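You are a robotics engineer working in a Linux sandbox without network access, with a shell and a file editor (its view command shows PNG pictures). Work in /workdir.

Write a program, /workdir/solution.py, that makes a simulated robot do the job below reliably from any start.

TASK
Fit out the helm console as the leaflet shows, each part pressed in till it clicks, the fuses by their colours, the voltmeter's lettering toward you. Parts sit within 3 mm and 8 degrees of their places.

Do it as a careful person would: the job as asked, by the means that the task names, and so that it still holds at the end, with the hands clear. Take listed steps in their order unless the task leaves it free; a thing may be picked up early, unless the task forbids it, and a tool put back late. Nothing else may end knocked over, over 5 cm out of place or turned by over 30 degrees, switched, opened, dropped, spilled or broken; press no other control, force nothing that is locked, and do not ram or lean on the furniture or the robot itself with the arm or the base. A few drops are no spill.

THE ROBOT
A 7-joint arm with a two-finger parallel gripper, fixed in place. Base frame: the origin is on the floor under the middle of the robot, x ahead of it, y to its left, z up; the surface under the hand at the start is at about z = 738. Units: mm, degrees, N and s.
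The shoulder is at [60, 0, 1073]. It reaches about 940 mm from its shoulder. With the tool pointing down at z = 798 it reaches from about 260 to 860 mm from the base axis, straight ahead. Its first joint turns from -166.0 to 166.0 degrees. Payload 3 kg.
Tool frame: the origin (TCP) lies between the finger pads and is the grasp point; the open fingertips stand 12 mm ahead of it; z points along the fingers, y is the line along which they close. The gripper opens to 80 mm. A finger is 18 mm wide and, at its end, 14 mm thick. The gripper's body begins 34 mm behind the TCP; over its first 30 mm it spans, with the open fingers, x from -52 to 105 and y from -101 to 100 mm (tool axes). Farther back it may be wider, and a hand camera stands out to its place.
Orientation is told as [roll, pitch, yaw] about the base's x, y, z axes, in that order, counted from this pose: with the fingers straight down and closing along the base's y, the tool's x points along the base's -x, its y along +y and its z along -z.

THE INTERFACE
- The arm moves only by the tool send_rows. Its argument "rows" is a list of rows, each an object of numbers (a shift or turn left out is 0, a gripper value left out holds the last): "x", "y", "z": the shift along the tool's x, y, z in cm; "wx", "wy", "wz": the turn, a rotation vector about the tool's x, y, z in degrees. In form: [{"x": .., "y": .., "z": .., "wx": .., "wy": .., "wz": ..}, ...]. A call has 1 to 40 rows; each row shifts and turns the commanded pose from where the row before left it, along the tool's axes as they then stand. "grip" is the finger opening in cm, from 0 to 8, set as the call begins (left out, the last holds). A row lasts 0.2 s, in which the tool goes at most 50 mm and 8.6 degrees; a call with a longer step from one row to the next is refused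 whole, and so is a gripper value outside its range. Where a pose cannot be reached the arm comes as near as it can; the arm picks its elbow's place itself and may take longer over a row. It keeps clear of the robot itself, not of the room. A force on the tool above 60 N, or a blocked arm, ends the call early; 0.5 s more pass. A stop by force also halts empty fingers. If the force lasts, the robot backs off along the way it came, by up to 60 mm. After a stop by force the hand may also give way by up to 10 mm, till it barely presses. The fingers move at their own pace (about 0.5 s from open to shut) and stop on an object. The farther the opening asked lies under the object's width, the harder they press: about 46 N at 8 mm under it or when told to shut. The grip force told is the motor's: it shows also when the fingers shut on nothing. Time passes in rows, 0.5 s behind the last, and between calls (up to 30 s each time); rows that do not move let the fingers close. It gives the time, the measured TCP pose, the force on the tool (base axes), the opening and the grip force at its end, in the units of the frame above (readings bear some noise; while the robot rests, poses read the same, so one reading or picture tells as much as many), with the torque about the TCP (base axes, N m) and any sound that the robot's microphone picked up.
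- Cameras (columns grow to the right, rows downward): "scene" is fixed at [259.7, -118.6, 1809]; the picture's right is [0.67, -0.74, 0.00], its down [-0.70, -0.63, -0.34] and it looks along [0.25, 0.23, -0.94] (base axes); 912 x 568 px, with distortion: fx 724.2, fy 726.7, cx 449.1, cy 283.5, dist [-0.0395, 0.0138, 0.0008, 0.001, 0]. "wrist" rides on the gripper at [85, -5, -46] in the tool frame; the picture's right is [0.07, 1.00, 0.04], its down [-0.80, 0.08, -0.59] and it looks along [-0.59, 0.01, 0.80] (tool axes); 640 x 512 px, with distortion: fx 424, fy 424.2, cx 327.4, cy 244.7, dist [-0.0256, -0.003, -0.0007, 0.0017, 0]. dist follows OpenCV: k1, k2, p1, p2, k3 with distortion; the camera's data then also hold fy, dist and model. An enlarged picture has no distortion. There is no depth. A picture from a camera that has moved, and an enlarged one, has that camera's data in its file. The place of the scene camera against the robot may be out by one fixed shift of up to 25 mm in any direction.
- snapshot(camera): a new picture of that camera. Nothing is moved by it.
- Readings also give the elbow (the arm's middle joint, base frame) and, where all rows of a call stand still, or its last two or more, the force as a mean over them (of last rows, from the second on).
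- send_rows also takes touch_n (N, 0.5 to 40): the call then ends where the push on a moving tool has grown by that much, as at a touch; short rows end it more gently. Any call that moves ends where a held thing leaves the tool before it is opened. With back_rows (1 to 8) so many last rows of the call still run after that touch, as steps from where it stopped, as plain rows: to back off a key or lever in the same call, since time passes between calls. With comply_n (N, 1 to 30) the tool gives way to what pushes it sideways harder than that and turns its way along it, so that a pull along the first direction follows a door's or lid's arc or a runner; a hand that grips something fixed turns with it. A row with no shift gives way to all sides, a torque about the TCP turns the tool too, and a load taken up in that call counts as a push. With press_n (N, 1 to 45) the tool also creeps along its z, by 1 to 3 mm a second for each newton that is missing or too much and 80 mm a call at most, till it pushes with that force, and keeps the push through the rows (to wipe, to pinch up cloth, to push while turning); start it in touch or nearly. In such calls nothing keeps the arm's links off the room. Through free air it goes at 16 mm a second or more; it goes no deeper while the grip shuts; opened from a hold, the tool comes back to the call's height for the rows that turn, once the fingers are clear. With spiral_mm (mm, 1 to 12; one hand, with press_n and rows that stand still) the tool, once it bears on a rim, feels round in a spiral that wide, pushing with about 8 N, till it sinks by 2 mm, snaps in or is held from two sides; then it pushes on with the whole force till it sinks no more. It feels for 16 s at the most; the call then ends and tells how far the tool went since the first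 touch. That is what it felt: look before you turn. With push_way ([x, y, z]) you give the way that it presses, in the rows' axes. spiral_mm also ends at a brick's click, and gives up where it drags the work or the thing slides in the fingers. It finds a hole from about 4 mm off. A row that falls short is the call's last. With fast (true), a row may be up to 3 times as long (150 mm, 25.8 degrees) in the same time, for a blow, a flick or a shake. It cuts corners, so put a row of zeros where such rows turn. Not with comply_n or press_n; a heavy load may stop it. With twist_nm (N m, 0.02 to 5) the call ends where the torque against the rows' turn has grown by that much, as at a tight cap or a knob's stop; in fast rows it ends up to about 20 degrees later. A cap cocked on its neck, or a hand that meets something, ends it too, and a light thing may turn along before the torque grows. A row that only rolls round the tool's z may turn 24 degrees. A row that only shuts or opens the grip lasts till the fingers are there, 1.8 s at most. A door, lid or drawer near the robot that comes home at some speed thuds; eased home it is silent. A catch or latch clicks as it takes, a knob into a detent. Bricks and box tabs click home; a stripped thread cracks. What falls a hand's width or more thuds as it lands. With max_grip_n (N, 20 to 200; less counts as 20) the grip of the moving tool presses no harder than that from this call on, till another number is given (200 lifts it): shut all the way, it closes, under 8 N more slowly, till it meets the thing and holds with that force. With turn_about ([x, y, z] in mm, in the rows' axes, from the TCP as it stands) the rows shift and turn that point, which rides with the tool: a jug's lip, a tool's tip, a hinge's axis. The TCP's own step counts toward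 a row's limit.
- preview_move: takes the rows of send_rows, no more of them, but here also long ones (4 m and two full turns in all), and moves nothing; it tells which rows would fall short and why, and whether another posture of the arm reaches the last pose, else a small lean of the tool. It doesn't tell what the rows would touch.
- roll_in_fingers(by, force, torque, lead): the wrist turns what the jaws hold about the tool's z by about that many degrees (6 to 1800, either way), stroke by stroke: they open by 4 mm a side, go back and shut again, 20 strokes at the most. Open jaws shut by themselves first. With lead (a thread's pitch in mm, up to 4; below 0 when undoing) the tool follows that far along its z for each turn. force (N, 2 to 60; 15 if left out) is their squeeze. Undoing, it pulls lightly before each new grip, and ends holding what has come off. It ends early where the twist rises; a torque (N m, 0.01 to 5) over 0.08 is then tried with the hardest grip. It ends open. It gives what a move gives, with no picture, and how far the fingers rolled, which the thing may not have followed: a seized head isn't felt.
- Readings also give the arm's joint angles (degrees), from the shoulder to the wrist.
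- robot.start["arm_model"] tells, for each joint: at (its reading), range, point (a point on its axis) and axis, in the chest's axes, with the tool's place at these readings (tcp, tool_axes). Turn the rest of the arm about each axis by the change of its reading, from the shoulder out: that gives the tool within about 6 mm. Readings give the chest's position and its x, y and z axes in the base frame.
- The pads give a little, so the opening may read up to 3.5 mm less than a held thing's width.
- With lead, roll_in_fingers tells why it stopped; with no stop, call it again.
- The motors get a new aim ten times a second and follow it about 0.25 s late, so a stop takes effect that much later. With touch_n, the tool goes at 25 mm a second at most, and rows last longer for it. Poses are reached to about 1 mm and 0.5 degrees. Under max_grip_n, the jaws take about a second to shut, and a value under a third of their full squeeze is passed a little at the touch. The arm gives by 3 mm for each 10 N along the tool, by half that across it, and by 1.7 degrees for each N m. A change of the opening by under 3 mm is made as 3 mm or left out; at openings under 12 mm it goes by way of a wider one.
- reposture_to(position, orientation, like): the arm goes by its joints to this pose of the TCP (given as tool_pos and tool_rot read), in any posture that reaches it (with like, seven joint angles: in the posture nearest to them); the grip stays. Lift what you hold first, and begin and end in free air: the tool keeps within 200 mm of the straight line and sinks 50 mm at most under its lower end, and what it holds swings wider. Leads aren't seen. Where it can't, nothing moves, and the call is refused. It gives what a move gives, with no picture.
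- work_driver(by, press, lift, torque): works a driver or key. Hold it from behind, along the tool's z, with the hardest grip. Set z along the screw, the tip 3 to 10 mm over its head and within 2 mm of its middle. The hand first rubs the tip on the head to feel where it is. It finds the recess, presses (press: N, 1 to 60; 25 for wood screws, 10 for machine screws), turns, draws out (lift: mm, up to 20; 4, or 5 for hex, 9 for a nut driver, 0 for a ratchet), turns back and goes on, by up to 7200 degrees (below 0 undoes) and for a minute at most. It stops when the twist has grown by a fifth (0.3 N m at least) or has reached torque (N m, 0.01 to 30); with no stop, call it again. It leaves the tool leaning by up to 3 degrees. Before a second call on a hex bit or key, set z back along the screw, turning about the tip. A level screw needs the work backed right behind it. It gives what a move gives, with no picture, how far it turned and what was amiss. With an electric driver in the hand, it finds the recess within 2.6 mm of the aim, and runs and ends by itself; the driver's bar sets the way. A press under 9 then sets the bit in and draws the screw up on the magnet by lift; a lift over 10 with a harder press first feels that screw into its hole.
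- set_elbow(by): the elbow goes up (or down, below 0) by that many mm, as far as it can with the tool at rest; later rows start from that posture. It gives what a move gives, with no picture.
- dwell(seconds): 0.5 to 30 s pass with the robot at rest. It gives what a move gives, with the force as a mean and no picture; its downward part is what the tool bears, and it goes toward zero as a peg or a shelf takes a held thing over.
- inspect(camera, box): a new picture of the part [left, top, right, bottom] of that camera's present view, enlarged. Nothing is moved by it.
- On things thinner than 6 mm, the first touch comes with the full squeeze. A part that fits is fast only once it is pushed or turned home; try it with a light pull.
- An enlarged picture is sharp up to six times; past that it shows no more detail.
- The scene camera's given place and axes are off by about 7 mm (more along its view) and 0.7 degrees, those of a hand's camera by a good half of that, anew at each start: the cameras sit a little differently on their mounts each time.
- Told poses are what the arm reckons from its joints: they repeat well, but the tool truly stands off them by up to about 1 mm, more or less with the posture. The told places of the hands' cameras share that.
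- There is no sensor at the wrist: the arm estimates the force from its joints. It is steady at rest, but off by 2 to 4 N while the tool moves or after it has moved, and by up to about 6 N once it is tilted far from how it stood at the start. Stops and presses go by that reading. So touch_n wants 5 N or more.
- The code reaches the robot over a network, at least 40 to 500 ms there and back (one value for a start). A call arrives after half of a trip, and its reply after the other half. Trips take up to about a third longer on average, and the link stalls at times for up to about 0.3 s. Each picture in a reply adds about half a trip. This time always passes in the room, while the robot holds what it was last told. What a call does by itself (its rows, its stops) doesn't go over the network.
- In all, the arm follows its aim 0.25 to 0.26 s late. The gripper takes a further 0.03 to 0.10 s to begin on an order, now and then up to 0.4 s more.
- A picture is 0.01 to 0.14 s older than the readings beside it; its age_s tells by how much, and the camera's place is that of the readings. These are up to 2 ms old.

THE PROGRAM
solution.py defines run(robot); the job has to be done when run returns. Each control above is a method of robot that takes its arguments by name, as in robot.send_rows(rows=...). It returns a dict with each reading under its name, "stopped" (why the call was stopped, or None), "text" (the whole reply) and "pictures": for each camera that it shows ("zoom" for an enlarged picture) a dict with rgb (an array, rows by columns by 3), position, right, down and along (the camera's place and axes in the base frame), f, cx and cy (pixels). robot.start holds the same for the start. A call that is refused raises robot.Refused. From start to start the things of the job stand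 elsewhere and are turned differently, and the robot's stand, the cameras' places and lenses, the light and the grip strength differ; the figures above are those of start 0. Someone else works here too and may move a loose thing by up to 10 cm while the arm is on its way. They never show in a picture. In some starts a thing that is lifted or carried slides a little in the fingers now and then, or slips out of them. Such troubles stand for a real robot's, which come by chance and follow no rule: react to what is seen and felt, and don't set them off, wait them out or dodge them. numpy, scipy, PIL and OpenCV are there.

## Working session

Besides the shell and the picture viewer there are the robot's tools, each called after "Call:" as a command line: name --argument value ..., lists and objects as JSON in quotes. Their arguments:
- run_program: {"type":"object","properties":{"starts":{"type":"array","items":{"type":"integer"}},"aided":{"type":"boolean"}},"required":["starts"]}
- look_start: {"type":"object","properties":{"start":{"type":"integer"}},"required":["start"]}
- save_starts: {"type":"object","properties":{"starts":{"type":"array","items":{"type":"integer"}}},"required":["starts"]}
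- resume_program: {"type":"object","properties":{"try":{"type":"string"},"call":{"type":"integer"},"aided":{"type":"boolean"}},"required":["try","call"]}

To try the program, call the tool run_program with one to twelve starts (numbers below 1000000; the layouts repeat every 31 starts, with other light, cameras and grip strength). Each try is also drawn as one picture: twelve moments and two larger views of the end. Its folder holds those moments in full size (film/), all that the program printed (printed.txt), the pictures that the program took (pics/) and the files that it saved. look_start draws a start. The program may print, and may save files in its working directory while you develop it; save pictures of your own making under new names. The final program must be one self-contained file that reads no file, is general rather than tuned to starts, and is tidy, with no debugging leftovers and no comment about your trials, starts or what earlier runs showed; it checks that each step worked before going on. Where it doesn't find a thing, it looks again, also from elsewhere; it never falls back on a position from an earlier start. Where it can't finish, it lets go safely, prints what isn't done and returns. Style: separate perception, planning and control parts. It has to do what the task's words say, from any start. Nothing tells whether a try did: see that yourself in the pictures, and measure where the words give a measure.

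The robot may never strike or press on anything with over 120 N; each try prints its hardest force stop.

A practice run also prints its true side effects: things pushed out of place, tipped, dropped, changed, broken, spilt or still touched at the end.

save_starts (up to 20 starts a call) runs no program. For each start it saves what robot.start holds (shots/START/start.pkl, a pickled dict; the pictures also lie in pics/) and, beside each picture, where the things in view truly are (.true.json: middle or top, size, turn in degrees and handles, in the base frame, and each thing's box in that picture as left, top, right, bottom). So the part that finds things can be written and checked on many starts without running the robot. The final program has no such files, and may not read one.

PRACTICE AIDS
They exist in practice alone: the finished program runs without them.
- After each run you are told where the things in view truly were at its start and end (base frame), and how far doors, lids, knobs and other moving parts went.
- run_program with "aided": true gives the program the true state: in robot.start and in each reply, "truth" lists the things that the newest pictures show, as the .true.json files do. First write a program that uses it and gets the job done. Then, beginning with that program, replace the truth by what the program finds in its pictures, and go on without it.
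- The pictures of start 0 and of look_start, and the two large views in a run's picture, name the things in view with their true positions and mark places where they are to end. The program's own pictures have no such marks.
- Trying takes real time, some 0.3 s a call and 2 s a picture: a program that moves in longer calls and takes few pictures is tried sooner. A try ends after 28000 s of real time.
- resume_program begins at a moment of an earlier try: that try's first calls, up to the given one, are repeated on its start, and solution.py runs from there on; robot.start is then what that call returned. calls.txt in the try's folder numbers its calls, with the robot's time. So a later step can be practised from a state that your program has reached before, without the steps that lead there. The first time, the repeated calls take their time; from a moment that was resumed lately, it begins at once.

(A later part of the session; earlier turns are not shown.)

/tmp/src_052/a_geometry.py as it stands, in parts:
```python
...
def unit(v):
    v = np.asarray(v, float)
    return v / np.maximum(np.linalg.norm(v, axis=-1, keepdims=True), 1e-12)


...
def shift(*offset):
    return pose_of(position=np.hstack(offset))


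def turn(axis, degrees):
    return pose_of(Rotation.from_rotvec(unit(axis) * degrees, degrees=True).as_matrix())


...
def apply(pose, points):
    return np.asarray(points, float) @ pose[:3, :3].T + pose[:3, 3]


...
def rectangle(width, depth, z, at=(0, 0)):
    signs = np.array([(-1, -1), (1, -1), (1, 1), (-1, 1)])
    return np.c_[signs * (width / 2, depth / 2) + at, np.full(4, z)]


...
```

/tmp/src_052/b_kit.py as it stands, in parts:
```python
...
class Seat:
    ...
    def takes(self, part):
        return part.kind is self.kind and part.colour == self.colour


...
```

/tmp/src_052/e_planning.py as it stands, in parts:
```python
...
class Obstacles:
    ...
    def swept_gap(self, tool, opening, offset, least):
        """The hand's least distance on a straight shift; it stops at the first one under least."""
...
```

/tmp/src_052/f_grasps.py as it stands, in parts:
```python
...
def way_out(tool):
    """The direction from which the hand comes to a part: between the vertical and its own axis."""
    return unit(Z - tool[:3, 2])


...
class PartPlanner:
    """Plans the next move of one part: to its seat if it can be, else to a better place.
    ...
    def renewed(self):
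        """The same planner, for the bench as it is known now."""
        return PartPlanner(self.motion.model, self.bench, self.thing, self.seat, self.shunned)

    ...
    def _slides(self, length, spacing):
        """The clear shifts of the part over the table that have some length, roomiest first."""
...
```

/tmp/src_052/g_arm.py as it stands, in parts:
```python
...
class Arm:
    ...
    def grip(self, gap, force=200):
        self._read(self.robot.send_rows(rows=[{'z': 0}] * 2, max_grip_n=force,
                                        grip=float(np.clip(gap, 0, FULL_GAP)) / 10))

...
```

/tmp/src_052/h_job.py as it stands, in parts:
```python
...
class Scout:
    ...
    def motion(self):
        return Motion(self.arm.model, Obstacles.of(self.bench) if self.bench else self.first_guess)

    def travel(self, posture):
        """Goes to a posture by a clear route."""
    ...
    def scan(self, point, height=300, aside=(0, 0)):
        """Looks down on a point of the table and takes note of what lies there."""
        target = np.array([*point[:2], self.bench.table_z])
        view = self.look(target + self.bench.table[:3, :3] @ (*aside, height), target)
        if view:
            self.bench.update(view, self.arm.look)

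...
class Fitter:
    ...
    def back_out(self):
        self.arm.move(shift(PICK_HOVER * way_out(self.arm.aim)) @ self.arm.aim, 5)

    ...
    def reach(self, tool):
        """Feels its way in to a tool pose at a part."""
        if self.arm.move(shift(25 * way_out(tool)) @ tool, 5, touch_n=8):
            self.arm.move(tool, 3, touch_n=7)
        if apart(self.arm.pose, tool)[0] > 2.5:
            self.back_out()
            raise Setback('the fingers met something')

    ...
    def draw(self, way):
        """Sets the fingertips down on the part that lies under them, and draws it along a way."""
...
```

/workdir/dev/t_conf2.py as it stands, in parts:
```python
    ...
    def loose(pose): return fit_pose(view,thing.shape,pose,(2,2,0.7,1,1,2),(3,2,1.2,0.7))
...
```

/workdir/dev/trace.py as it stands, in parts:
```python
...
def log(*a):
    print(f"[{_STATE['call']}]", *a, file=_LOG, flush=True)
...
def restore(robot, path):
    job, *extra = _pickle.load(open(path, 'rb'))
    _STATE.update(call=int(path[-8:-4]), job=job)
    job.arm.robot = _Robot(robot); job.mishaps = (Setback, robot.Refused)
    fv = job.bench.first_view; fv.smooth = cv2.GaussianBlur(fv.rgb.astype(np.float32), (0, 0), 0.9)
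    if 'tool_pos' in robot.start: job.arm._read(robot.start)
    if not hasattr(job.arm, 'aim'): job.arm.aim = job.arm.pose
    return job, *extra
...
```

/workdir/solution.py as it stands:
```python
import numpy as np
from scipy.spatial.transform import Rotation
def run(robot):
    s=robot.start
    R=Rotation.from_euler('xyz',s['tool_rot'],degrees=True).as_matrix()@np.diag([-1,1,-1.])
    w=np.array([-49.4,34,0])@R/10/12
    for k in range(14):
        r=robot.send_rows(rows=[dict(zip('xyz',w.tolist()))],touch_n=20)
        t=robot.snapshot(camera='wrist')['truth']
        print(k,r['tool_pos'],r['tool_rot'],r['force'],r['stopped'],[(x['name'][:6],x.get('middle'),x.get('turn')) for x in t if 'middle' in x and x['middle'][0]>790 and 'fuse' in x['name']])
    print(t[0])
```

```bash
cd /workdir; cat dev/rs dev/build.py; ls dev; cat src/d_things.py
```

```text
#!/bin/bash
# rs run call : build a solution that resumes the job from a checkpoint
f=$(ls /workdir/runs/$1*/ck$(printf %04d $2).pkl)
cat > /tmp/exp.py <<EOT
def run(robot):
    job, *extra = restore(robot, '$f')
    job.work(); job.leave(); job.report()
    log('cpu', _time.process_time())
EOT
cd /workdir; python3 dev/build.py abcdefgh dev/trace.py /tmp/exp.py
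import sys,glob,re
def build(files,out='/workdir/solution.py'):
    t=''
    for f in files:
        s=''.join(l for l in open(f) if 'BUILD-DROP' not in l)
        t+=('\n\n' if t else '')+s.strip('\n')+'\n'
    open(out,'w').write(t)
if __name__=='__main__':
    build([f for k in sys.argv[1] for f in glob.glob(f'/workdir/src/{k}_*.py')]+sys.argv[2:])
base0.py
build.py
ck.py
console0.pkl
consoles.pkl
dims.py
dims2.py
e1.py
e2.py
e3.py
e4.py
e60.py
ed.py
edge0.py
fd.py
fd2.py
flip.py
ft.py
ih.py
inject.py
inst.pkl
lat.py
lg
load.py
mont.py
ortho0.py
pic.py
plansim.py
replay.py
rs
sm
t1.py
t10.py
t11.py
t12.py
t13.py
t14.py
t15.py
t16.py
t17.py
t18.py
t2.py
t20.py
t21.py
t22.py
t23.py
t3.py
t30.py
t31.py
t32.py
t33.py
t34.py
t35.py
t36.py
t37.py
t38.py
t4.py
t40.py
t41.py
t42.py
t43.py
t44.py
t45.py
t46.py
t47.py
t48.py
t49.py
t5.py
t50.py
t51.py
t52.py
t6.py
t60.py
t61.py
t62.py
t63.py
t7.py
t8.py
t9.py
t_conf.py
t_conf2.py
t_rake.py
taps.py
trace.py
x1.py
x2.py
x3.py
x4.py
zooms0.pkl
zooms1.pkl
from c_vision import *  # BUILD-DROP


# ======================================================================================
# Perception: the table and what lies on it
# ======================================================================================

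def tint_and_light(rgb):
    logs = np.log(rgb + 8.0)
    return logs - logs.mean(-1, keepdims=True), logs.mean(-1)


def grown(mask, *radii):
    """A mask grown (or shrunk, below 0) by each radius in turn."""
    mask = mask.astype(np.uint8)
    for radius in radii:
        size = 2 * int(round(abs(radius))) + 1
        kernel = cv2.getStructuringElement(cv2.MORPH_ELLIPSE, (size, size))
        mask = (cv2.dilate if radius > 0 else cv2.erode)(mask, kernel)
    return mask > 0


class Palette:
    """Tells colours apart, given how the grey panel and the table look in this light."""

    HUES = {'red': (2, -0.6, -1.4), 'yellow': (1.2, 0.8, -2), 'green': (-1.4, 1.9, -0.5),
            'blue': (-1, 0, 1)}

    def __init__(self, view, console, shape):
        plan = Plan(view, console, (-230, -170), (230, 170), 2)
        tint, light = tint_and_light(plan.rgb)
        covered = plan.outline(shape, console)
        panel = plan.seen & covered & (light > np.median(light[plan.seen & covered]))
        self.grey = np.median(tint[panel], axis=0)
        self.table = np.median(tint[plan.seen & ~covered], axis=0) - self.grey

    def _split(self, rgb):
        """Tint, its part along the table's tint, the size of its other part, and light."""
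        tint, light = tint_and_light(rgb)
        tint = tint - self.grey
        along = tint @ unit(self.table)
        across = np.linalg.norm(tint - along[..., None] * unit(self.table), axis=-1)
        return tint, along, across, light

    def bare(self, plan):
        """The cells of a plan that show the table, in light or in shade."""
        rgb = cv2.GaussianBlur(plan.rgb, (0, 0), 0.5 / plan.step)
        tint, along, across, light = self._split(rgb)
        usual = np.linalg.norm(self.table)
        bare = plan.seen & (along > 0.55 * usual) & (along < usual + 0.22) & (across < 0.13)
        looks = np.dstack([tint, light])
        window = (int(70 / plan.step),) * 2
        for _ in range(2):
            sure = grown(bare, -2 / plan.step)
            if not sure.any():
                return sure
            around = ((cv2.blur(looks * sure[..., None], window) + 0.02 * np.median(looks[sure], 0))
                      / (cv2.blur(1.0 * sure, window) + 0.02)[..., None])
            allowed = 0.025 + 0.25 * np.linalg.norm(around[..., :3], axis=2)
            bare = (plan.seen & (np.linalg.norm(tint - around[..., :3], axis=2) < allowed)
                    & (light > around[..., 3] - 0.65) & (light < around[..., 3] + 0.4))
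        return bare

    def strength(self, rgb):
        """How far pixels are from every blend of grey and the table's tint."""
        _, along, across, _ = self._split(rgb)
        beyond = np.maximum(-along, along - np.linalg.norm(self.table))
        return np.hypot(across, np.maximum(beyond, 0)) * (rgb.max(-1) > 55)

    def is_coloured(self, rgb, share):
        return len(rgb) > 0 and np.mean(self.strength(rgb) > 0.2) > share

    def _name(self, hue):
        return max(self.HUES, key=lambda name: unit(self.HUES[name]) @ hue)

    def colour(self, rgb):
        """The name of the strongest colour among some pixels."""
        strength = self.strength(rgb)
        strongest = rgb[strength >= np.quantile(strength, 0.75)]
        return self._name(np.median(self._split(strongest)[0], axis=0))

    def colour_against(self, rgb, white):
        """The colour of some pixels, however pale, beside white ones; or None if they have none."""
        hue = np.median(self._split(rgb)[0], axis=0) - np.median(self._split(white)[0], axis=0)
        return self._name(hue) if np.linalg.norm(hue) > 0.08 else None

    def paint(self, view, thing):
        """Which of its possible colours a part has, or None if the picture does not tell."""
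        kind = thing.kind
        if len(kind.colours) == 1:
            return kind.colours[0]
        head = kind.shape.solids[kind.holds[0][1]]
        core = np.array(list(itertools.product(np.linspace(0.2, 0.8, 5), repeat=3)))
        points = apply(thing.pose, head.min(0) + core * np.ptp(head, axis=0))
        points = points[view.shows(points)]
        if len(points) < len(core) / 2:
            return None
        rgb = view.sample(view.project(points)[None])[0]
        if 'black' not in kind.colours:
            return self.colour(rgb) if self.is_coloured(rgb, 0.25) else None
        if np.mean(self._split(rgb)[0] @ (1, -1.5, 0.5) > 0.33) > 0.2:     # glare turns red to pink
            return 'red'
        return 'black' if unit(view.eye - thing.middle) @ thing.pose[:3, 2] > -0.2 else None


class Room:
    """The table's edges, the walls behind them and the leaflet, measured about the console."""

    WALL_GAP = 15

    def __init__(self, views, table, palette):
        plans = [Plan(view, table, (-800, -420), (700, 560), 2) for view in views]
        bare = grown(np.any([palette.bare(plan) for plan in plans], axis=0), -4, 4)
        xs, ys = plans[0].places[0, :, 0], plans[0].places[:, 0, 1]
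        self.table = table
        self.low = -np.array([self._edge(-xs[::-1], bare.mean(0)[::-1], 580),
                              self._edge(-ys[::-1], bare.mean(1)[::-1])])
        self.high = np.array([self._edge(xs, bare.mean(0)),
                              self._edge(ys, bare[:, np.abs(xs) > 280].mean(1))])
        walls = [block(400, 3000, -500, 1200, (self.high[0] + self.WALL_GAP + 200, 0)),
                 block(3000, 400, -500, 1200, (0, self.high[1] + 200)),
                 block(400, 3000, -500, 200, (self.low[0] - 200, 0))]
        leaflet, (width, height) = self._find_leaflet(views), LEAFLET_SIZE
        self.boxes = [box_around(wall, table) for wall in walls] + [
            box_around(block(width, 300, 0, height, (0, 149)), leaflet @ LEAFLET_LEAN, 3)]
        stand = [apply(LEAFLET_LEAN, block(width + 10, 8, -3, height + 4)),
                 rectangle(width + 10, 1, 0, (0, 0.6 * height))]
        self.blockers = [(Shape([np.vstack(stand)]), leaflet)]

    @staticmethod
    def _edge(places, share, beyond=180):
        """The place where the share of bare table drops most."""
        drop = -ndimage.gaussian_filter1d(share, 2, order=1)
        return places[np.where(places > beyond, drop, -1).argmax()]

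    def _find_leaflet(self, views):
        view = max(views, key=lambda v: v.pose[:3, 2] @ self.table[:3, 1])
        fits = [fit_pose(view, LEAFLET, self.table @ shift(x, y, 0), (30, 30, 0, 0, 0, 10),
                         (20, 14, 10, 7, 5, 3, 2))
                for x in range(-200, 201, 25) for y in range(140, int(self.high[1]) - 130, 30)]
        return max(fits, key=lambda fit: fit[1])[0]

    def holds(self, points, margin):
        """Which points are over the table, at least margin from its edges."""
        places = apply(inverse(self.table), points)[..., :2]
        return np.all((places > self.low + margin) & (places < self.high - margin), axis=-1)


def blobs(plan, palette):
    """Masks of the things that stand out from the table; mere shade has no sharp edge."""
    cell = 1 / plan.step
    other = grown(plan.seen & ~palette.bare(plan), 1.5 * cell, -1.5 * cell)
    labels, count = ndimage.label(grown(ndimage.binary_fill_holes(other), -cell, cell))
    logs = np.log(plan.rgb + 8)
    jump = cv2.morphologyEx(logs, cv2.MORPH_GRADIENT, np.ones((2 * round(cell) + 1,) * 2)).max(2)
    sharp = (jump > 0.17) & grown(plan.seen, -3 * cell)
    areas = np.bincount(labels.ravel(), minlength=count + 1) * plan.step ** 2
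    edges = np.bincount(labels[sharp], minlength=count + 1) * plan.step ** 2
    return [labels == k for k in range(1, count + 1) if areas[k] > 60 and edges[k] > 25]


def pieces(mask):
    """A blob cut at its narrowest neck."""
    depth = ndimage.distance_transform_edt(mask)
    for level in np.linspace(0.1, 0.8, 15) * depth.max():
        cores = ndimage.label(depth > level)[0]
        thick = np.unique(cores[depth > 1.15 * level + 2])
        if len(thick) > 1:
            nearest = ndimage.distance_transform_edt(~np.isin(cores, thick), return_indices=True)[1]
            return [mask & (cores[tuple(nearest)] == core) for core in thick]
    return []


SURE = 1.5      # a thing with this score needs no second look


@dataclass(eq=False)
class Thing:
    """Something on the table or on the console; kind is None if it is not of the kit."""
    kind: Kind
    shape: Shape
    pose: np.ndarray
    colour: str = None
    score: float = 0.0      # how well its shape fitted, up to 2
    holder: 'Thing' = None
    sight: float = 0.0      # how good the picture was in which it was examined

    @property
    def middle(self):
        return apply(self.pose, self.shape.middle)

    @property
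    def points(self):
        return apply(self.pose, self.shape.points)

    def is_like(self, other):
        """Whether both are the same part of the kit, lying alike in the same place."""
        return (self.kind and self.kind.holds
                and (self.kind, self.colour) == (other.kind, other.colour)
                and KDTree(other.points).query(self.points)[0].max() < 3)


def overlap(a, b):
    return np.count_nonzero(a & b) / max(np.count_nonzero(a | b), 1)


def centroid(mask):
    moments = cv2.moments(mask.view(np.uint8))
    return np.array([moments['m10'], moments['m01']]) / max(moments['m00'], 1)


def likely_poses(plan, mask, kind):
    """The resting poses in which a kind of part would best cover a blob: (overlap, pose)."""
    middle, area = centroid(mask), np.count_nonzero(mask)
    found = []
    for rest in kind.rests:
        period = 360 if abs(rest[2, 2]) < 0.99 else 360 // (kind.spins or 360)
        place, tried = plan.low + middle * plan.step, []
        for yaw in range(0, period, 5 if kind.shape.radius > 50 else 12):
            for _ in range(3 if not tried else 2):
                pose = plan.frame @ shift(place, 0) @ turn(Z, yaw) @ rest
                covered = plan.outline(kind.shape, pose) & plan.seen
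                place = place + (middle - centroid(covered)) * plan.step * covered.any()
            tried.append((overlap(covered, mask), pose))
            if not 0.45 < np.count_nonzero(covered) / area < 3:
                break
        found += [now for before, now, after
                  in zip(tried[-1:] + tried, tried, tried[1:] + tried[:1])
                  if now[0] >= max(before[0], after[0]) - 0.01]
    return sorted(found, key=lambda f: -f[0])


ON_TABLE = np.array([6, 6, 0.05, 0.05, 0.05, 15])       # how far a thing's pose may be off
IN_HAND = np.array([0.4, 0.5, 0.4, 0.4, 1, 0.4])


def fit_on_table(view, shape, pose):
    """Refines the place and the turn of a thing that rests on the table."""
    if shape.radius < 50:
        return fit_pose(view, shape, pose, ON_TABLE, (3, 2, 1.2, 0.7), count=180)
    pose = fit_pose(view, shape, pose, ON_TABLE, (7, 5, 3))[0]
    fits = {slide: fit_pose(view, shape, pose @ shift(slide, 0, 0), ON_TABLE, (4, 2, 1.2, 0.7))
            for slide in range(-18, 19, 6)}         # long sides tell nothing of the ends
    return fits[max(fits, key=lambda slide: fits[slide][1] - 0.02 * (slide != 0))]


def fit_in_hand(view, shape, pose, tool, downs):
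    """Refines the pose of a held part; gives it with its agreement.

    The part may have turned between the pads, or slid along one of the downs (in tool axes).
    """
    def fit(slide=(0, 0, 0), spin=0.0, aside=(0, 0)):
        guess = tool @ shift(slide) @ turn(Y, spin) @ inverse(tool) @ pose
        found, agreement = fit_pose(view, shape, shift(view.pose[:3, :2] @ aside) @ guess, IN_HAND,
                                    (1.5, 1, 0.7, 0.5, 0.5), tool[:3, :3], 500, tool[:3, 3])
        change = np.linalg.norm(slide) + abs(spin)
        drift = apart(tool, found @ inverse(guess) @ tool)[0]
        return agreement - 0.1 * drift ** 2 - 0.16 * (change > 0) - 0.004 * change, found, agreement

    fits = [fit(aside=aside) for aside in itertools.product((0, -0.8, 0.8), repeat=2)]
    fits += [fit(spin=spin) for spin in (-14, -7, 7, 14)]
    fits += [fit(slide * unit(down * (1, 0, 1))) for down in downs for slide in range(2, 23, 2)]
    return max(fits, key=lambda found: found[0])[1:]


def squeezed(held, gap):
    """The shape of a soft part between the fingers."""
    width = np.ptp(held.points[:, 1])
    squash = inverse(held.pose) @ np.diag([1, min(1, (gap + 0.7) / width), 1, 1]) @ held.pose
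    return Shape([apply(squash, solid) for solid in held.shape.solids])


def identify(plan, mask, palette, kinds):
    """The part of the kit that best explains a blob, or None.

    kinds: those that it may be, each with the colours to choose from if its paint does not show.
    """
    coloured, hue = palette.is_coloured(plan.rgb[mask], 0.12), palette.colour(plan.rgb[mask])
    guesses = []
    for kind in kinds:
        plain = any(colour not in palette.HUES for colour in kind.colours)
        suits = hue in kind.colours if coloured else plain
        if plain or hue in kind.colours:
            doubt = 0.25 * (not suits) - 0.1 * ('clear' in kind.colours)
            guesses += [(cover - doubt, doubt, kind, pose)
                        for cover, pose in likely_poses(plan, mask, kind)[:24]]
    best, least = None, max([0.75] + [guess[0] for guess in guesses]) - 0.25
    for promise, doubt, kind, pose in sorted(guesses, key=lambda guess: -guess[0]):
        if promise > least + (0.15 if best and best.score > 1.6 else 0):
            pose, agreement = fit_on_table(plan.view, kind.shape, pose)
            outline = plan.outline(kind.shape, pose)
            hidden = 1 - overlap(outline, outline & plan.seen)
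            doubt += 0.6 * hidden + (0.3 if 'clear' in kind.colours else 0.1) * (pose[2, 2] < -0.9)
            score = agreement + overlap(outline & plan.seen, mask) - doubt
            if score > (best.score if best else 1.25):
                colour = next(c for c in ('black', hue, *kinds[kind]) if c in kinds[kind])
                best = Thing(kind, kind.shape, pose, colour, score)
    if best:
        best.colour = palette.paint(plan.view, best) or best.colour
    return best


def unknown(plan, mask):
    """A box that stands for a blob which is not of the kit."""
    at, size, yaw = cv2.minAreaRect(plan.places[mask].astype(np.float32))
    return Thing(None, Shape([block(*np.add(size, 1), 0, min(max(size), 45))]),
                 plan.frame @ shift(at, 0) @ turn(Z, yaw))


def fuses_in_card(view, card, palette, kind, scale):
    """The fuses that stand in the slots of their card."""
    for slot in CARD_SLOTS:
        pose = (shift(card.middle) @ turn(Z, heading(card.pose[:3, 0]))
                @ shift(np.array(slot) * scale - card.shape.middle))
        plan = Plan(view, pose, (-25, -25), (25, 25), 0.5)
        body = plan.outline(Shape(kind.shape.solids[:2]), pose)
        white = plan.outline(card.shape, card.pose) & ~body & plan.seen
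        if white.any() and overlap(body, body & plan.seen) > 0.5:
            if colour := palette.colour_against(plan.rgb[body & plan.seen], plan.rgb[white]):
                yield Thing(kind, kind.shape, pose, colour, SURE, card)


class Bench:
    """What is known of the console, the room and the things on the table."""

    def __init__(self, console, scale, views):
        self.console, self.scale, self.shape = console, scale, CONSOLE.scaled(scale)
        self.feet = FEET.scaled(scale)
        self.kinds = {kind.name: kind.scaled(scale) for kind in KINDS}
        self.table = shift(console[:3, 3] - PANEL[2] * scale * Z) @ turn(Z, heading(console[:3, 0]))
        self.palette = Palette(views[0], console, self.shape)
        self.room = Room(views, self.table, self.palette)
        self.loose, self.first_view = [], views[0]
        self.sought = None      # the seat whose part is being searched for
        marks = apply(console, scale * np.mean(COLOUR_MARKS, axis=1))
        seen = np.array([view.shows(marks) for view in views])
        rgb = np.vstack([view.sample(view.project(marks)[None]) for view in views])
        colours = [self.palette.colour(rgb[seen[:, k], k]) for k in range(len(marks))]
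        self.steps = leaflet_steps(self.kinds, scale, colours)

    @property
    def table_z(self):
        return self.table[2, 3]

    @property
    def seats(self):
        return [seat for step in self.steps for seat in step]

    @property
    def fitted(self):
        return [seat.part for seat in self.seats if seat.part]

    @property
    def lying_about(self):
        """The kinds of thing that may still lie on the table, each with its possible colours."""
        kinds = {kind: kind.colours for kind in self.kinds.values() if not kind.holds}
        for seat in self.seats:
            if not seat.part:
                kinds.setdefault(seat.kind, []).append(seat.colour)
        return kinds

    def fixtures(self):
        """Shape and pose of all that stands fixed on the table."""
        return ([(self.shape, self.console), (self.feet, self.console)] + self.room.blockers
                + [(thing.shape, thing.pose) for thing in self.fitted])

    def blockers(self, without=None):
        """Shape and pose of the fixtures and of the loose things whose shapes are known."""
        return self.fixtures() + [(thing.shape, thing.pose) for thing in self.loose
                                  if thing.kind and thing is not without]

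    def table_plan(self, view, middle, radius, step):
        """A plan of the open table about a point."""
        view.blockers += self.fixtures()
        plan = Plan(view, shift(middle[:2], self.table_z), (-radius,) * 2, (radius,) * 2, step)
        plan.seen = grown(plan.seen & self.room.holds(plan.to_space(plan.places), 3), -1.5 / step)
        return plan

    def update(self, view, enlarge):
        """Forgets the things that a picture shows to be gone, and adds those that are new.

        enlarge(point, radius) gives an enlarged picture from the same place.
        """
        reach = 1.15 * (view.eye[2] - self.table_z)
        ahead = (view.on_level(view.centre, self.table_z) - view.eye) * (1, 1, 0)
        middle = view.eye + unit(ahead) * min(np.linalg.norm(ahead), reach / 2)
        plan = self.table_plan(view, middle, min(260, reach), 1)
        from_eye = plan.to_space(plan.places) - view.eye
        plan.seen &= np.linalg.norm(from_eye[..., :2], axis=2) < reach
        plan.seen[[0, -1]] = plan.seen[:, [0, -1]] = False
        masks = blobs(plan, self.palette)
        taken = np.any(masks + [~plan.seen], axis=0)
        known = np.zeros_like(taken)
        for thing in list(self.loose):
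            outline = plan.outline(thing.shape, thing.pose)
            if not outline.any():
                continue
            inside = not (outline[[0, -1]].any() or outline[:, [0, -1]].any())
            opaque = thing.kind and thing.colour != 'clear'
            doubtful = inside and taken[outline].mean() < (0.7 if opaque else 0.15)
            if doubtful and not (thing.kind and self.confirm(thing, enlarge)):
                self.loose.remove(thing)
            elif thing.score >= SURE or thing.sight > 0.87 * self._sight(plan, outline):
                known |= outline
        for mask in masks:
            if np.count_nonzero(grown(mask & ~grown(known, 4), -2, 2)) > max(50, 0.2 * mask.sum()):
                self._examine(plan, mask, enlarge)
        self._drop_doubles(plan, taken)

    def _drop_doubles(self, plan, taken):
        """Forgets the unknown things that turn out to be glimpses of the kit's parts."""
        outlines = {thing: plan.outline(thing.shape, thing.pose) for thing in self.loose}
        kit = np.zeros_like(taken)
        for thing, outline in outlines.items():
            kit |= outline & bool(thing.kind)
        other = taken & ~grown(kit, 4)
        self.loose = [thing for thing, outline in outlines.items()
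                      if thing.kind or overlap(outline, outline & kit) < 0.3
                      or overlap(outline, outline & other) > 0.15]

    def confirm(self, thing, enlarge):
        """Looks closely at a known thing and corrects its pose and colour; false if it is gone."""
        view = enlarge(thing.middle, thing.shape.radius + 6)
        view.blockers += self.blockers(without=thing)
        if EdgeMatch(view, thing.shape, thing.pose, 1, 100).share_shown < 0.35:
            return True
        pose, agreement = fit_on_table(view, thing.shape, thing.pose)
        if agreement <= 0.5:        # from close by, the arm's error in height shows
            pose, agreement = fit_pose(view, thing.shape, thing.pose, (2, 2, 0.7, 0, 0, 2),
                                       (3, 2, 1.2, 0.7))
            pose = shift(0, 0, thing.pose[2, 3] - pose[2, 3]) @ pose
        if agreement > 0.5:
            thing.pose = pose
            thing.colour = self.palette.paint(view, thing) or thing.colour
        return agreement > 0.5

    @staticmethod
    def _sight(plan, mask):
        """How well a blob is seen: the nearer, the steeper and the less hidden, the better."""
        point = plan.to_space(plan.places[mask].mean(0))
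        rim = grown(np.pad(mask, 5), 5) & ~np.pad(mask, 5)
        openness = max(0, np.pad(plan.seen, 5)[rim].mean() - 0.5) * 2
        return plan.view.pixels_per_mm(point) * unit(plan.view.eye - point)[2] ** 2 * openness

    def _examine(self, plan, mask, enlarge):
        places, sight = plan.places[mask].astype(np.float32), self._sight(plan, mask)
        middle, radius = cv2.minEnclosingCircle(places)
        middle, found = plan.to_space(np.array(middle)), []
        if sight and radius < 110:
            view = enlarge(middle, radius + 14)
            found = self.recognise(view, middle, radius + 14)
            if found and view.shows(found[0].points).mean() < 0.9:
                found[0].score, sight = min(found[0].score, SURE - 0.05), 0.6 * sight
        for thing in found or [unknown(plan, mask)]:
            thing.sight = sight
            self.add(thing)

    def recognise(self, view, middle, radius):
        """The things of the kit that an enlarged picture shows at a point."""
        plan = self.table_plan(view, middle, radius, max(0.5, radius / 90))
        inner = np.linalg.norm(plan.places, axis=2) < radius - 14
        mask = max(blobs(plan, self.palette), key=lambda m: np.sum(m & inner), default=None)
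        if mask is None:
            return []
        if not (thing := identify(plan, mask, self.palette, self.lying_about)):
            return self._tell_apart(plan, mask) if self.sought else []
        if thing.kind.name == 'fuse card' and abs(thing.pose[2, 2]) > 0.9:
            fuses = fuses_in_card(view, thing, self.palette, self.kinds['fuse'], self.scale)
            return [thing, *fuses]
        return [thing]

    def _tell_apart(self, plan, mask):
        """The things that touch each other in a blob, if the part that is sought is among them."""
        things = [identify(plan, piece, self.palette, self.lying_about) or unknown(plan, piece)
                  for piece in pieces(mask)]
        return things if any(self.sought.takes(t) and t.score >= SURE for t in things) else []

    def stray(self, view, seat):
        """A seat's part that has fallen onto the console, as a box round what has changed there
        since the first view; or None."""
        view.blockers += [(thing.shape, thing.pose) for thing in self.fitted]
        height, half = np.ptp(seat.kind.shape.points, axis=0).min(), self.shape.high[:2] - 4
        before, now = (Plan(v, self.console @ shift(0, 0, height / 2), -half, half, 1)
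                       for v in (self.first_view, view))
        change = np.log(now.rgb + 8) - np.log(before.rgb + 8)
        change = np.abs(change - np.median(change, axis=(0, 1))).max(2)
        new = change > (0.15 if seat.colour == 'clear' else 0.45)
        new = grown(new & grown(before.seen & now.seen, -3), -1, 1)
        labels = ndimage.label(grown(new, 12))[0][new]
        places = now.places[new][labels == np.bincount(labels, minlength=1).argmax()]
        if len(places) < 50:
            return None
        at, size, yaw = cv2.minAreaRect(places.astype(np.float32))
        return Thing(seat.kind, Shape([block(*np.add(size, 1), 0, height)]),
                     self.console @ shift(at, 0) @ turn(Z, yaw), seat.colour)

    def add(self, thing):
        """Enters a thing in place of what was thought to be there."""
        def clashes(a, b):
            place = apply(inverse(a.pose), (*b.middle[:2], a.middle[2]))
            return np.all((place > a.shape.low - 2) & (place < a.shape.high + 2))

        rivals = [other for other in self.loose if other is not thing.holder
                  and (clashes(thing, other) or clashes(other, thing))]
        if len(rivals) == 1 and thing.is_like(rivals[0]):
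            rivals[0].score, rivals[0].sight = max(thing.score, rivals[0].score), thing.sight
        elif thing.kind or not any(other.kind for other in rivals):
            self.loose = [other for other in self.loose if other not in rivals] + [thing]

    def lay(self, thing, pose):
        """Enters a part that was let go in a pose on the table or just over it."""
        sink = apply(pose, thing.shape.points)[:, 2].min() - self.table_z
        self.add(Thing(thing.kind, thing.shape, shift(0, 0, -sink) @ pose, thing.colour, SURE))

    def parts_for(self, seat):
        """The loose parts that suit a seat; doubtful ones only if there is no other."""
        parts = [thing for thing in self.loose if seat.takes(thing)]
        return [thing for thing in parts if thing.score >= SURE] or parts

    def is_short_of(self, seat):
        """Whether fewer parts like this seat's are known than are still needed."""
        needed = sum(seat.takes(other) and not other.part for other in self.seats)
        return sum(map(seat.takes, self.loose)) < needed
```

```bash
cd /workdir; cat > /tmp/exp.py <<'E'
def run(robot):
    job, *extra = restore(robot, '/workdir/runs/053_start277/ck0116.pkl')
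    b, arm, f = job.bench, job.arm, job.fitter
    seat = [s for s in b.seats if s.colour == 'red'][0]
    at = np.array([582, 178, 741.])
    for pitch, roll in [(-30, 15), (-30, 0), (0, 0), (0, 15), (15, 15), (30, 15), (45, 0), (-30, -15), (30, 0)]:
        try:
            job.scout.scan(at, 260)
            thing = min((t for t in b.loose if seat.takes(t)), key=lambda t: np.linalg.norm(t.middle - at))
            p = PartPlanner(arm.model, b, thing, seat)
            points = thing.points
            top = points[points[:, 2] > points[:, 2].max() - 1.5]
            top = np.append((top.min(0) + top.max(0))[:2] / 2, top[:, 2].max())
            way = 50 * unit((np.array([555, 190, 0.]) - thing.middle) * (1, 1, 0))
            opts = []
            for yaw in range(0, 360, 15):
                tool = b.table @ turn(Z, yaw) @ turn(Y, pitch) @ turn(X, roll) @ TOOL_DOWN
                tips = apply(tool, rectangle(18, 28, FINGERTIP, (0, 0)))
                tool = shift(top - tips[tips[:, 2] < tips[:, 2].min() + 1].mean(0)) @ tool
                hover = PICK_HOVER * way_out(tool)
                if min(p.obstacles.swept_gap(tool, 0, w, 8) for w in (hover, way)) >= 8 and (found := p.motion.posture(tool, hover)):
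                    opts.append((found[1], yaw, tool, found[0]))
            if not opts: print(pitch, roll, 'no room'); continue
            _, yaw, tool, posture = min(opts, key=lambda o: o[0])
            arm.grip(0); job.scout.travel(posture)
            f.reach(shift(0, 0, 12) @ tool)
            log('MANNER', pitch, roll, yaw)
            for k in range(10):
                f.draw(way * (-1) ** k)
            f.back_out()
            b.loose.remove(thing)
            print(pitch, roll, yaw, thing.middle)
        except Setback as e:
            print(pitch, roll, e)
E
python3 dev/build.py abcdefgh dev/trace.py /tmp/exp.py
```

```text
(no output)
```

Call:
resume_program --try "053_start277" --call 116

```text
start 277: the program ran to its end; ended at 342 s after 107 calls; force stops 1, the hardest at 60 N; side effects: none; picture: runs/060_start277/film.png
truly, at the start (base frame, mm): lamp rocker middle [421.0, 268.0, 751.0], turned 172.0 degrees; lamp rocker middle [394.0, 570.0, 751.0], turned -20.0 degrees; lamp rocker middle [475.0, 743.0, 751.0], turned 103.0 degrees; horn rocker middle [846.0, 148.0, 751.0], turned -179.0 degrees; voltmeter middle [641.0, 202.0, 753.0], turned 4.0 degrees; power outlet barrel middle [226.0, 465.0, 759.0], turned 159.0 degrees; main switch grip middle [338.0, 426.0, 755.0], turned 171.0 degrees; cube relay middle [605.0, 575.0, 753.0], turned 106.0 degrees; cube relay middle [234.0, 702.0, 753.0], turned 22.0 degrees; terminal boot middle [463.0, 645.0, 749.0], turned 175.0 degrees; terminal boot middle [394.0, 804.0, 749.0], turned -49.0 degrees; blade fuse middle [728.0, 320.0, 741.0], turned 131.0 degrees; blade fuse middle [753.0, 370.0, 741.0], turned 11.0 degrees; blade fuse middle [872.0, 306.0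, 741.0], turned -116.0 degrees; blade fuse middle [582.0, 178.0, 741.0], turned 96.0 degrees; blade fuse middle [722.0, 227.0, 754.0], turned 116.0 degrees
truly, at the end (base frame, mm): lamp rocker middle [421.0, 268.0, 751.0], turned 172.0 degrees; lamp rocker middle [394.0, 570.0, 751.0], turned -20.0 degrees; lamp rocker middle [475.0, 743.0, 751.0], turned 103.0 degrees; voltmeter middle [644.0, 203.0, 753.0], turned 5.0 degrees; power outlet barrel middle [226.0, 465.0, 759.0], turned 159.0 degrees; main switch grip middle [338.0, 426.0, 755.0], turned 171.0 degrees; cube relay middle [605.0, 575.0, 753.0], turned 106.0 degrees; cube relay middle [234.0, 702.0, 753.0], turned 22.0 degrees; terminal boot middle [463.0, 645.0, 749.0], turned 175.0 degrees; terminal boot middle [394.0, 804.0, 749.0], turned -49.0 degrees; blade fuse middle [753.0, 370.0, 741.0], turned 11.0 degrees; blade fuse middle [544.0, 188.0, 741.0], turned 105.0 degrees; blade fuse middle [582.0, 460.0, 794.0], turned -44.0 degrees; spare fuse block middle [722.0, 227.0, 745.0], turned -64.0 degrees; leaflet middle [799.0, 593.0, 872.0], turned -45.0 degrees
-30 15 120 [581.7 178.2 741.5]
-30 0 no room
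0 0 no room
0 15 no room
15 15 60 [547.8 189.7 741.5]
30 15 no room
45 0 no room
-30 -15 no room
30 0 no room
```

```bash
cd /workdir; grep "MANNER\|limit at\|SETBACK\|20} .*stopped" runs/060*/log.txt | cut -c1-170
```

```text
[122] MANNER -30 15 120
[137]     send {'touch_n': 20} [562.  182.9 761.3] F [ 0.2 -1.1  0.2] gap 0.0 stopped in row 9: the force on the tool passed its limit at 60 N (the readings are from afte
[153]     send {'touch_n': 20} [555.5 188.7 759.9] F [ 1.2 -0.8  1.2] gap 0.0 stopped in row 10: touch 
[176] MANNER 15 15 60
```

```bash
cd /workdir; python3 - <<'E'
s=open('/tmp/exp.py').read()
s=s.replace("way = 50 * unit((np.array([555, 190, 0.]) - thing.middle) * (1, 1, 0))","way = p._slides(50, 10)[0]; at = thing.middle; b.loose = [t for t in b.loose if t.kind or np.linalg.norm(t.middle - at) > 150]; p = p.renewed()")
s=s.replace("[(-30, 15), (-30, 0), (0, 0), (0, 15), (15, 15), (30, 15), (45, 0), (-30, -15), (30, 0)]","[(-30, 0), (0, 0), (0, 15), (15, 15), (30, 15), (45, 0), (-30, -15), (30, 0), (-45, 0), (-45, 15), (-30, 15)]").replace("range(10)","range(20)")
open('/tmp/exp.py','w').write(s)
E
python3 dev/build.py abcdefgh dev/trace.py /tmp/exp.py
```

```text
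(no output)
```

Call:
resume_program --try "053_start277" --call 116

```text
start 277: the program ran to its end; ended at 439 s after 162 calls; force stops 0; side effects: hp fuse3 on the floor; picture: runs/061_start277/film.png
truly, at the start (base frame, mm): lamp rocker middle [421.0, 268.0, 751.0], turned 172.0 degrees; lamp rocker middle [394.0, 570.0, 751.0], turned -20.0 degrees; lamp rocker middle [475.0, 743.0, 751.0], turned 103.0 degrees; horn rocker middle [846.0, 148.0, 751.0], turned -179.0 degrees; voltmeter middle [641.0, 202.0, 753.0], turned 4.0 degrees; power outlet barrel middle [226.0, 465.0, 759.0], turned 159.0 degrees; main switch grip middle [338.0, 426.0, 755.0], turned 171.0 degrees; cube relay middle [605.0, 575.0, 753.0], turned 106.0 degrees; cube relay middle [234.0, 702.0, 753.0], turned 22.0 degrees; terminal boot middle [463.0, 645.0, 749.0], turned 175.0 degrees; terminal boot middle [394.0, 804.0, 749.0], turned -49.0 degrees; blade fuse middle [728.0, 320.0, 741.0], turned 131.0 degrees; blade fuse middle [753.0, 370.0, 741.0], turned 11.0 degrees; blade fuse middle [872.0, 306.0, 741.0], turned -116.0 degrees; blade fuse middle [582.0, 178.0, 741.0], turned 96.0 degrees; blade fuse middle [722.0, 227.0, 754.0], turned 116.0 degrees
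truly, at the end (base frame, mm): lamp rocker middle [421.0, 268.0, 751.0], turned 172.0 degrees; lamp rocker middle [394.0, 570.0, 751.0], turned -20.0 degrees; lamp rocker middle [475.0, 743.0, 751.0], turned 103.0 degrees; horn rocker middle [846.0, 148.0, 751.0], turned -179.0 degrees; voltmeter middle [638.0, 202.0, 753.0], turned 4.0 degrees; power outlet barrel middle [226.0, 465.0, 759.0], turned 159.0 degrees; main switch grip middle [338.0, 426.0, 755.0], turned 171.0 degrees; cube relay middle [605.0, 575.0, 753.0], turned 106.0 degrees; cube relay middle [234.0, 702.0, 753.0], turned 22.0 degrees; terminal boot middle [463.0, 645.0, 749.0], turned 175.0 degrees; terminal boot middle [394.0, 804.0, 749.0], turned -49.0 degrees; blade fuse middle [728.0, 320.0, 741.0], turned 131.0 degrees; blade fuse middle [753.0, 370.0, 741.0], turned 11.0 degrees; blade fuse middle [872.0, 306.0, 741.0], turned -116.0 degrees; blade fuse middle [158.0, 268.0, 1.0], turned 168.0 degrees; blade fuse middle [582.0, 460.0, 794.0], turned -44.0 degrees
-30 0 the fingertips missed the part
0 0 the fingertips missed the part
0 15 the fingertips missed the part
15 15 no room
30 15 no room
45 0 no room
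-30 -15 no room
30 0 no room
-45 0 no room
-45 15 no room
-30 15 no room
```

```bash
cd /workdir; grep "MANNER\|limit at\|SETBACK\|20} .*stopped" runs/061*/log.txt | cut -c1-170
```

```text
[122] MANNER -30 0 210
[176] SETBACK the fingertips missed the part
[184] MANNER 0 0 330
[246] SETBACK the fingertips missed the part
[254] MANNER 0 15 135
[260] SETBACK the fingertips missed the part
```

```bash
cd /workdir; W=150 dev/lg 053_start276 478 500; W=150 dev/lg 053_start276 566 580;  W=150 dev/lg 041_start224 660 672; cat src/b_kit.py
```

```text
[478] send [516.9 407.9 807.4] F [0.7 -1.8 31.5] gap 26.2 
[479] send [516.9 407.9 807.4] F [1.9 -0.4 35.8] gap 26.2 
[480] send [516.9 407.9 807.3] F [0.5 -1.6 40.8] gap 26.2 
[481] send [516.9 408. 807.6] F [1.2 -2.1 0.1] gap 26.2 
[482] send {'grip': 3.22} [516.3 408.7 807.4] F [0.9 -0.4 -0.5] gap 32.3 
[483] send [536.1 386.1 865.3] F [-0.2 0.6 -1.] gap 32.3 
[484] send {'grip': 0.0} [536.1 386.2 865.3] F [-0.2 0.6 -1.1] gap 0.0 
[484] END insert None
[484] BEGIN press
[484] HOME [514.3 411.1 828.4] black relay press
[485] send {'grip': 0.0} [536.1 386.2 865.2] F [-0.2 0.7 -1.1] gap 0.0 
[486] repo [514.5 410.8 888.1] F [0. 0.4 -0.4] gap 0.0 
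[487] CONSOLE [0.2 0.5 -0.3]
[488] send {'touch_n': 8} [514.6 411.1 841.6] F [0.1 -0.3 1.3] gap 0.0 
[489] send {'touch_n': 7} [514.4 411.2 833.9] F [0.2 1.2 1.1] gap 0.0 @ 9: touch 
[490] send [513.8 411.4 833.7] F [-0.7 2.1 5.6] gap 0.0 
[491] send [513.8 411.4 833.7] F [-2. 1. 9.7] gap 0.0 
[492] send [513.7 411.3 833.7] F [-1.8 0.9 15.] gap 0.0 
[493] send [513.8 411.6 833.6] F [-1.3 2.2 20.3] gap 0.0 
[494] send [513.7 411.5 833.3] F [-1.6 2.2 25.7] gap 0.0 
[495] send [513.6 411.5 833.] F [0.4 2.9 29.6] gap 0.0 
[496] send [513.6 411.4 832.7] F [-1. 2.8 33.] gap 0.0 
[497] send [514.1 411.4 829.1] F [0.2 0.4 0.7] gap 0.0 @ 3: the force on the tool passed its limit at 62 N (the readings are from after the stop) {'he
[498] send [514.3 411.8 828.8] F [0.8 1.8 1.] gap 0.0 
[499] send {'grip': 0.0} [514.3 411.6 828.9] F [0.5 1.1 0.7] gap 0.0 
[500] send [514.4 411.6 893.9] F [0.2 0.3 -0.6] gap 0.0 
[500] END press None
[500] BEGIN press
[500] HOME [514.3 411.1 828.4] black relay press
[566] send {'touch_n': 8} [547.2 374. 843.1] F [0. 0.7 1.] gap 0.0 
[567] send {'touch_n': 7} [546.3 374.3 834.7] F [-0.7 0.3 1.7] gap 0.0 @ 9: touch 
[568] send [546.2 374.7 834.7] F [-2.2 1.2 7.] gap 0.0 
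[569] send [545.8 375.2 834.4] F [-3.1 2.4 10.6] gap 0.0 
[570] send [545.5 375.5 834.3] F [-3.6 4.4 15.2] gap 0.0 
[571] send [544.5 376.2 833.9] F [-4.2 4.8 19.] gap 0.0 
[572] send [544.7 376.3 833.7] F [-4.8 4.4 22.7] gap 0.0 
[573] send [544.5 376.1 833.3] F [-5.1 4. 27.] gap 0.0 
[574] send [544.3 376. 833.] F [-4.4 4.6 30.7] gap 0.0 
[575] send [544.5 376.1 832.9] F [-2.5 5.8 34.6] gap 0.0 
[576] send [544.2 376. 832.5] F [-2.1 6.3 37.2] gap 0.0 
[577] send [544.5 375.9 828.9] F [-0.9 1.3 0.9] gap 0.0 @ 3: the force on the tool passed its limit at 70 N (the readings are from after the stop) {'h
[578] send [546.3 375.8 828.8] F [-3.8 0.3 3.] gap 0.0 
[579] send {'grip': 0.0} [546.3 375.8 828.8] F [-3.5 0.5 2.6] gap 0.0 
[580] send [546.6 375.2 892.8] F [0.5 1.7 -2.5] gap 0.0 
[580] END press None
[580] BEGIN press
[580] HOME [546.7 374.4 828.4] black relay press
[660] send [426.4 438.5 806.4] F [-1. -1.7 0.3] gap 20.4 
[660] TAP boot [426.3 438.5 798.] below rim 6.7
[661] send [425.9 437.7 803.] F [-1.1 -1. -0.5] gap 20.4 
[662] send [425.9 438. 802.4] F [0. -0.1 6.] gap 20.4 
[663] send [425.9 438.1 802.3] F [0. 0. 11.6] gap 20.4 
[664] send [425.8 438.1 802.3] F [0.5 0. 15.1] gap 20.4 
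[665] send [425.9 438.2 802.3] F [-0.6 -1. 20.1] gap 20.4 
[666] send [426.1 438.2 800.7] F [0.1 -0.4 22.4] gap 20.4 
[667] send [426.1 438.1 798.8] F [-0.9 -0.3 24.7] gap 20.4 
[668] send [426.1 438.1 798.7] F [-1.2 -0.6 30.6] gap 20.4 
[669] send [425.8 437.2 796.] F [-1.2 -2.4 3.7] gap 20.4 @ 5: the force on the tool passed its limit at 98 N (the readings are from after the stop) 
[670] send [425.8 437.3 795.9] F [-1.1 -4.7 4.3] gap 20.4 
[671] send {'grip': 2.71} [425.7 437.3 795.9] F [0.2 -0.5 0.8] gap 27.4 
[672] send [425.8 438.1 859.9] F [-1.6 0.1 -2.] gap 27.4 
from a_geometry import *  # BUILD-DROP


# ======================================================================================
# The kit at its nominal size; its true scale is measured on the console
# ======================================================================================

PANEL = (276, 196, 40)      # the console's frame: middle of the panel, x right, y back, z up
FUSE_BLOCK, MAIN_SWITCH, METER_HOLE, OUTLET_HOLE = (-52, 62), (-14, -2), (-92, 3), (97, -57)
FUSE_SLOTS = [(-100 + 24 * k, 62) for k in range(5)]
RELAY_SOCKETS = [(56, 62), (108, 62)]
POSTS = {'red': (56, 3), 'black': (108, 3)}
ROCKER_HOLES = [(-105 + 46 * k, -57) for k in range(4)]
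COLOUR_MARKS = [rectangle(16, 4.1, 12.1, (x, 50.1)) for x, _ in FUSE_SLOTS]
CUT_OUTS = ([rectangle(21.8, 37.8, 0, at) for at in ROCKER_HOLES]
            + [rectangle(46.8, 27.2, 0, METER_HOLE), circle(30, 0, OUTLET_HOLE)])
CONSOLE = Shape(
    [block(*PANEL[:2], -PANEL[2], 0), block(40, 36, 0, 13, MAIN_SWITCH),
     block(138, 38, 0, 2.2, FUSE_BLOCK), block(128, 28, 2.2, 12, FUSE_BLOCK)]
    + [block(32, 32, 0, 12, at) for at in RELAY_SOCKETS]
    + [barrel((26, 0), (26, 6), at=at) for at in POSTS.values()]
    + [barrel((6, 6), (6, 20), (4, 21), at=at) for at in POSTS.values()],
    CUT_OUTS + COLOUR_MARKS)
FEET = Shape([block(16, 24, -40, -35, (x, y)) for x in (-146, 146) for y in (-69, 69)])
LEAFLET_SIZE, LEAFLET_LEAN = (424, 304), turn(X, -30)
LEAFLET = Shape([apply(LEAFLET_LEAN, block(LEAFLET_SIZE[0], 2, 0, LEAFLET_SIZE[1]))])
CARD_SLOTS = [(-60 + 30 * k, 0, 12.3) for k in range(5)]


def spigot(width, depth, length, lead):
    """A box below z = 0 whose lower end is chamfered."""
    return np.vstack([block(width, depth, lead - length, 0),
                      rectangle(width - 3, depth - 3, -length)])


@dataclass(eq=False)
class Kind:
    """A kind of part. Its frame lies on its seat when it is fitted, with z up.

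    holds: (axis along which the fingers close, solid that they take or None for the whole).
    finger_floor: how low the fingers may reach on the part while it is being fitted.
    entry: how far it travels from the seat's rim till it is home.
    lead: how far it has to sink from the seat's rim to count as entered.
    play: about how far off its seat it may be aimed and still go in.
    spins: its turns about z that look the same (0 for a round part).
    soft: whether it squashes in a hard grip.
    bladed: whether it goes stiffly from the very mouth of its seat.
    """
    name: str
    shape: Shape
    colours: tuple
    holds: tuple = ()
    finger_floor: float = 0
    entry: float = 0
    lead: float = 0
    play: float = 1.2
    spins: int = 2
    soft: bool = False
    bladed: bool = False

    def scaled(self, factor):
        return replace(self, shape=self.shape.scaled(factor), entry=self.entry * factor,
                       lead=self.lead * factor, finger_floor=self.finger_floor * factor)

    def twins(self):
        count = self.spins or 12
        return [turn(Z, 360 * k / count) for k in range(count)]

    @property
    def squeeze(self):
        """The force with which the fingers may hold it."""
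        return 22 if self.soft else 200

    @property
    def lettered(self):
        """Whether it has to stand face up before one can see which way round it is."""
        return self.spins == 1

    @property
    def stands(self):
        """Whether its lower end is wide enough to stand on."""
        foot = self.shape.points[self.shape.points[:, 2] < self.shape.low[2] + 0.1]
        return np.ptp(foot[:, :2], axis=0).min() > 4

    def rests(self):
        """The poses in which the part can lie on a level surface at z = 0, upright first."""
        solids = self.shape.solids
        weight = np.average([(s.min(0) + s.max(0)) / 2 for s in solids], axis=0,
                            weights=[ConvexHull(s).volume for s in solids])
        points = np.vstack(solids) - weight
        planes = ConvexHull(points).equations
        downs = [-Z]
        for *down, offset in planes[np.argsort(-planes[:, 3])]:
            across = np.linalg.svd([down])[2][1:]
            feet = (points[points @ down + offset > -0.03] @ across.T).astype(np.float32)
            if cv2.pointPolygonTest(cv2.convexHull(feet), (0, 0), True) < 0.5 or -offset > 50:
                continue
            if not self.spins:
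                down = np.array([np.hypot(*down[:2]), 0, down[2]])
            if all(angle_between(twin[:3, :3] @ down, known) > 20
                   for twin in self.twins() for known in downs):
                downs.append(down)
        poses = [turn(np.cross(Z, d) if abs(d[2]) < 0.999 else Y, angle_between(d, -Z))
                 for d in downs]
        return [shift(-apply(p, self.shape.middle)[:2], -apply(p, self.shape.points)[:, 2].min())
                @ p for p in poses]


KINDS = [
    Kind('fuse', Shape([block(4.45, 18.5, 0, 10.45, radius=0.4),
                        block(5.35, 19.1, 10.45, 12.4, radius=0.4)]
                       + [block(0.85, 5.3, -6.6, 0, (0, y)) for y in (-4.7, 4.7)]),
         ('red', 'yellow', 'green', 'blue'), ((1, 0), (0, 0), (2, None)), -1.8, 6.6, 2.3,
         bladed=True),
    Kind('cover', Shape([block(134.6, 34.6, 0, 27.8)], [rectangle(80, 10, 27.9)]),
         ('clear',), ((1, 0), (2, None)), 11, 9.8, 6.2, play=0.55),
    Kind('relay', Shape([block(27.8, 27.8, 0, 24.8, radius=1.2)]
                        + [block(6.25, 0.85, -10.6, 0, (x, y)) for x in (-6, 6) for y in (-8, 8)]),
         ('black',), ((1, 0), (0, 0), (2, None)), 3, 10.6, 2.6, bladed=True),
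    Kind('switch grip', Shape([spigot(10.2, 16.3, 11.1, 2), barrel((32, 0), (32, 5)),
                               block(10, 32, 5, 21, radius=1.9)]),
         ('red',), ((0, 2), (1, 2), (2, None)), 6, 11.1, 4),
    Kind('voltmeter', Shape([spigot(45, 26, 18, 2.4), block(49.8, 30.8, 0, 11.1, radius=1.4)],
                            [rectangle(40, 17, 11.2, (0, 3.5))]),
         ('black',), ((1, 1), (0, 1), (2, None), (1, 0), (0, 0)), 2.2, 18, 5.5, spins=1),
    Kind('boot', Shape([barrel((21, 0), (21, 13), (19.7, 16.6), (17.8, 18.5), (13, 20))]),
         ('red', 'black'), ((1, 0), (2, None)), 4, 15, 5, play=0.55, spins=0, soft=True),
    Kind('rocker', Shape([spigot(20.2, 36.4, 24.3, 2.3), block(25, 46, 0, 2.9, radius=0.8),
                          block(20.5, 40.1, 2.9, 14.7, radius=3), block(12, 4, 14.7, 15.2)]),
         ('red', 'black'), ((1, 2), (0, 2), (1, 0), (0, 0), (2, None)), 4.3, 24.3, 6),
    Kind('outlet', Shape([barrel((25.4, -25.7), (28.2, -23.3), (28.2, 0)),
                          barrel((37, 0), (37, 3)), barrel((31.3, 3), (31.3, 14.1))],
                         [circle(21, 14.1)]),
         ('black',), ((1, 2), (2, None), (1, 0)), 5, 25.7, 6, spins=0),
    Kind('fuse card', Shape([block(160, 44, 0, 12)]), ('white',)),
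]


@dataclass(eq=False)
class Seat:
    """Where a part of some kind and colour belongs, in the console's frame."""
    kind: Kind
    colour: str
    place: np.ndarray
    part: 'Thing' = None    # what has been set into it
    done: bool = False      # whether that is pressed home
    regrasps: int = 0       # how often a part for it was laid down to be taken anew

    def __str__(self):
        return f'{self.colour} {self.kind.name}'

    def takes(self, part):
        return part.kind is self.kind and part.colour == self.colour


def leaflet_steps(kinds, scale, fuse_colours):
    """The seats, step by step as the leaflet lists them."""
    steps = [[('fuse', colour, at, 12) for colour, at in zip(fuse_colours, FUSE_SLOTS)][::-1],
             [('cover', 'clear', FUSE_BLOCK, 2.2)],
             [('relay', 'black', at, 12) for at in RELAY_SOCKETS],
             [('switch grip', 'red', MAIN_SWITCH, 13), ('voltmeter', 'black', METER_HOLE, 0)],
             [('boot', colour, at, 6) for colour, at in POSTS.items()],
             [('rocker', colour, at, 0)
              for colour, at in zip(('black', 'black', 'black', 'red'), ROCKER_HOLES)],
             [('outlet', 'black', OUTLET_HOLE, 0)]]
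    return [[Seat(kinds[name], colour, scale * np.array([*at, z])) for name, colour, at, z in step]
            for step in steps]
```

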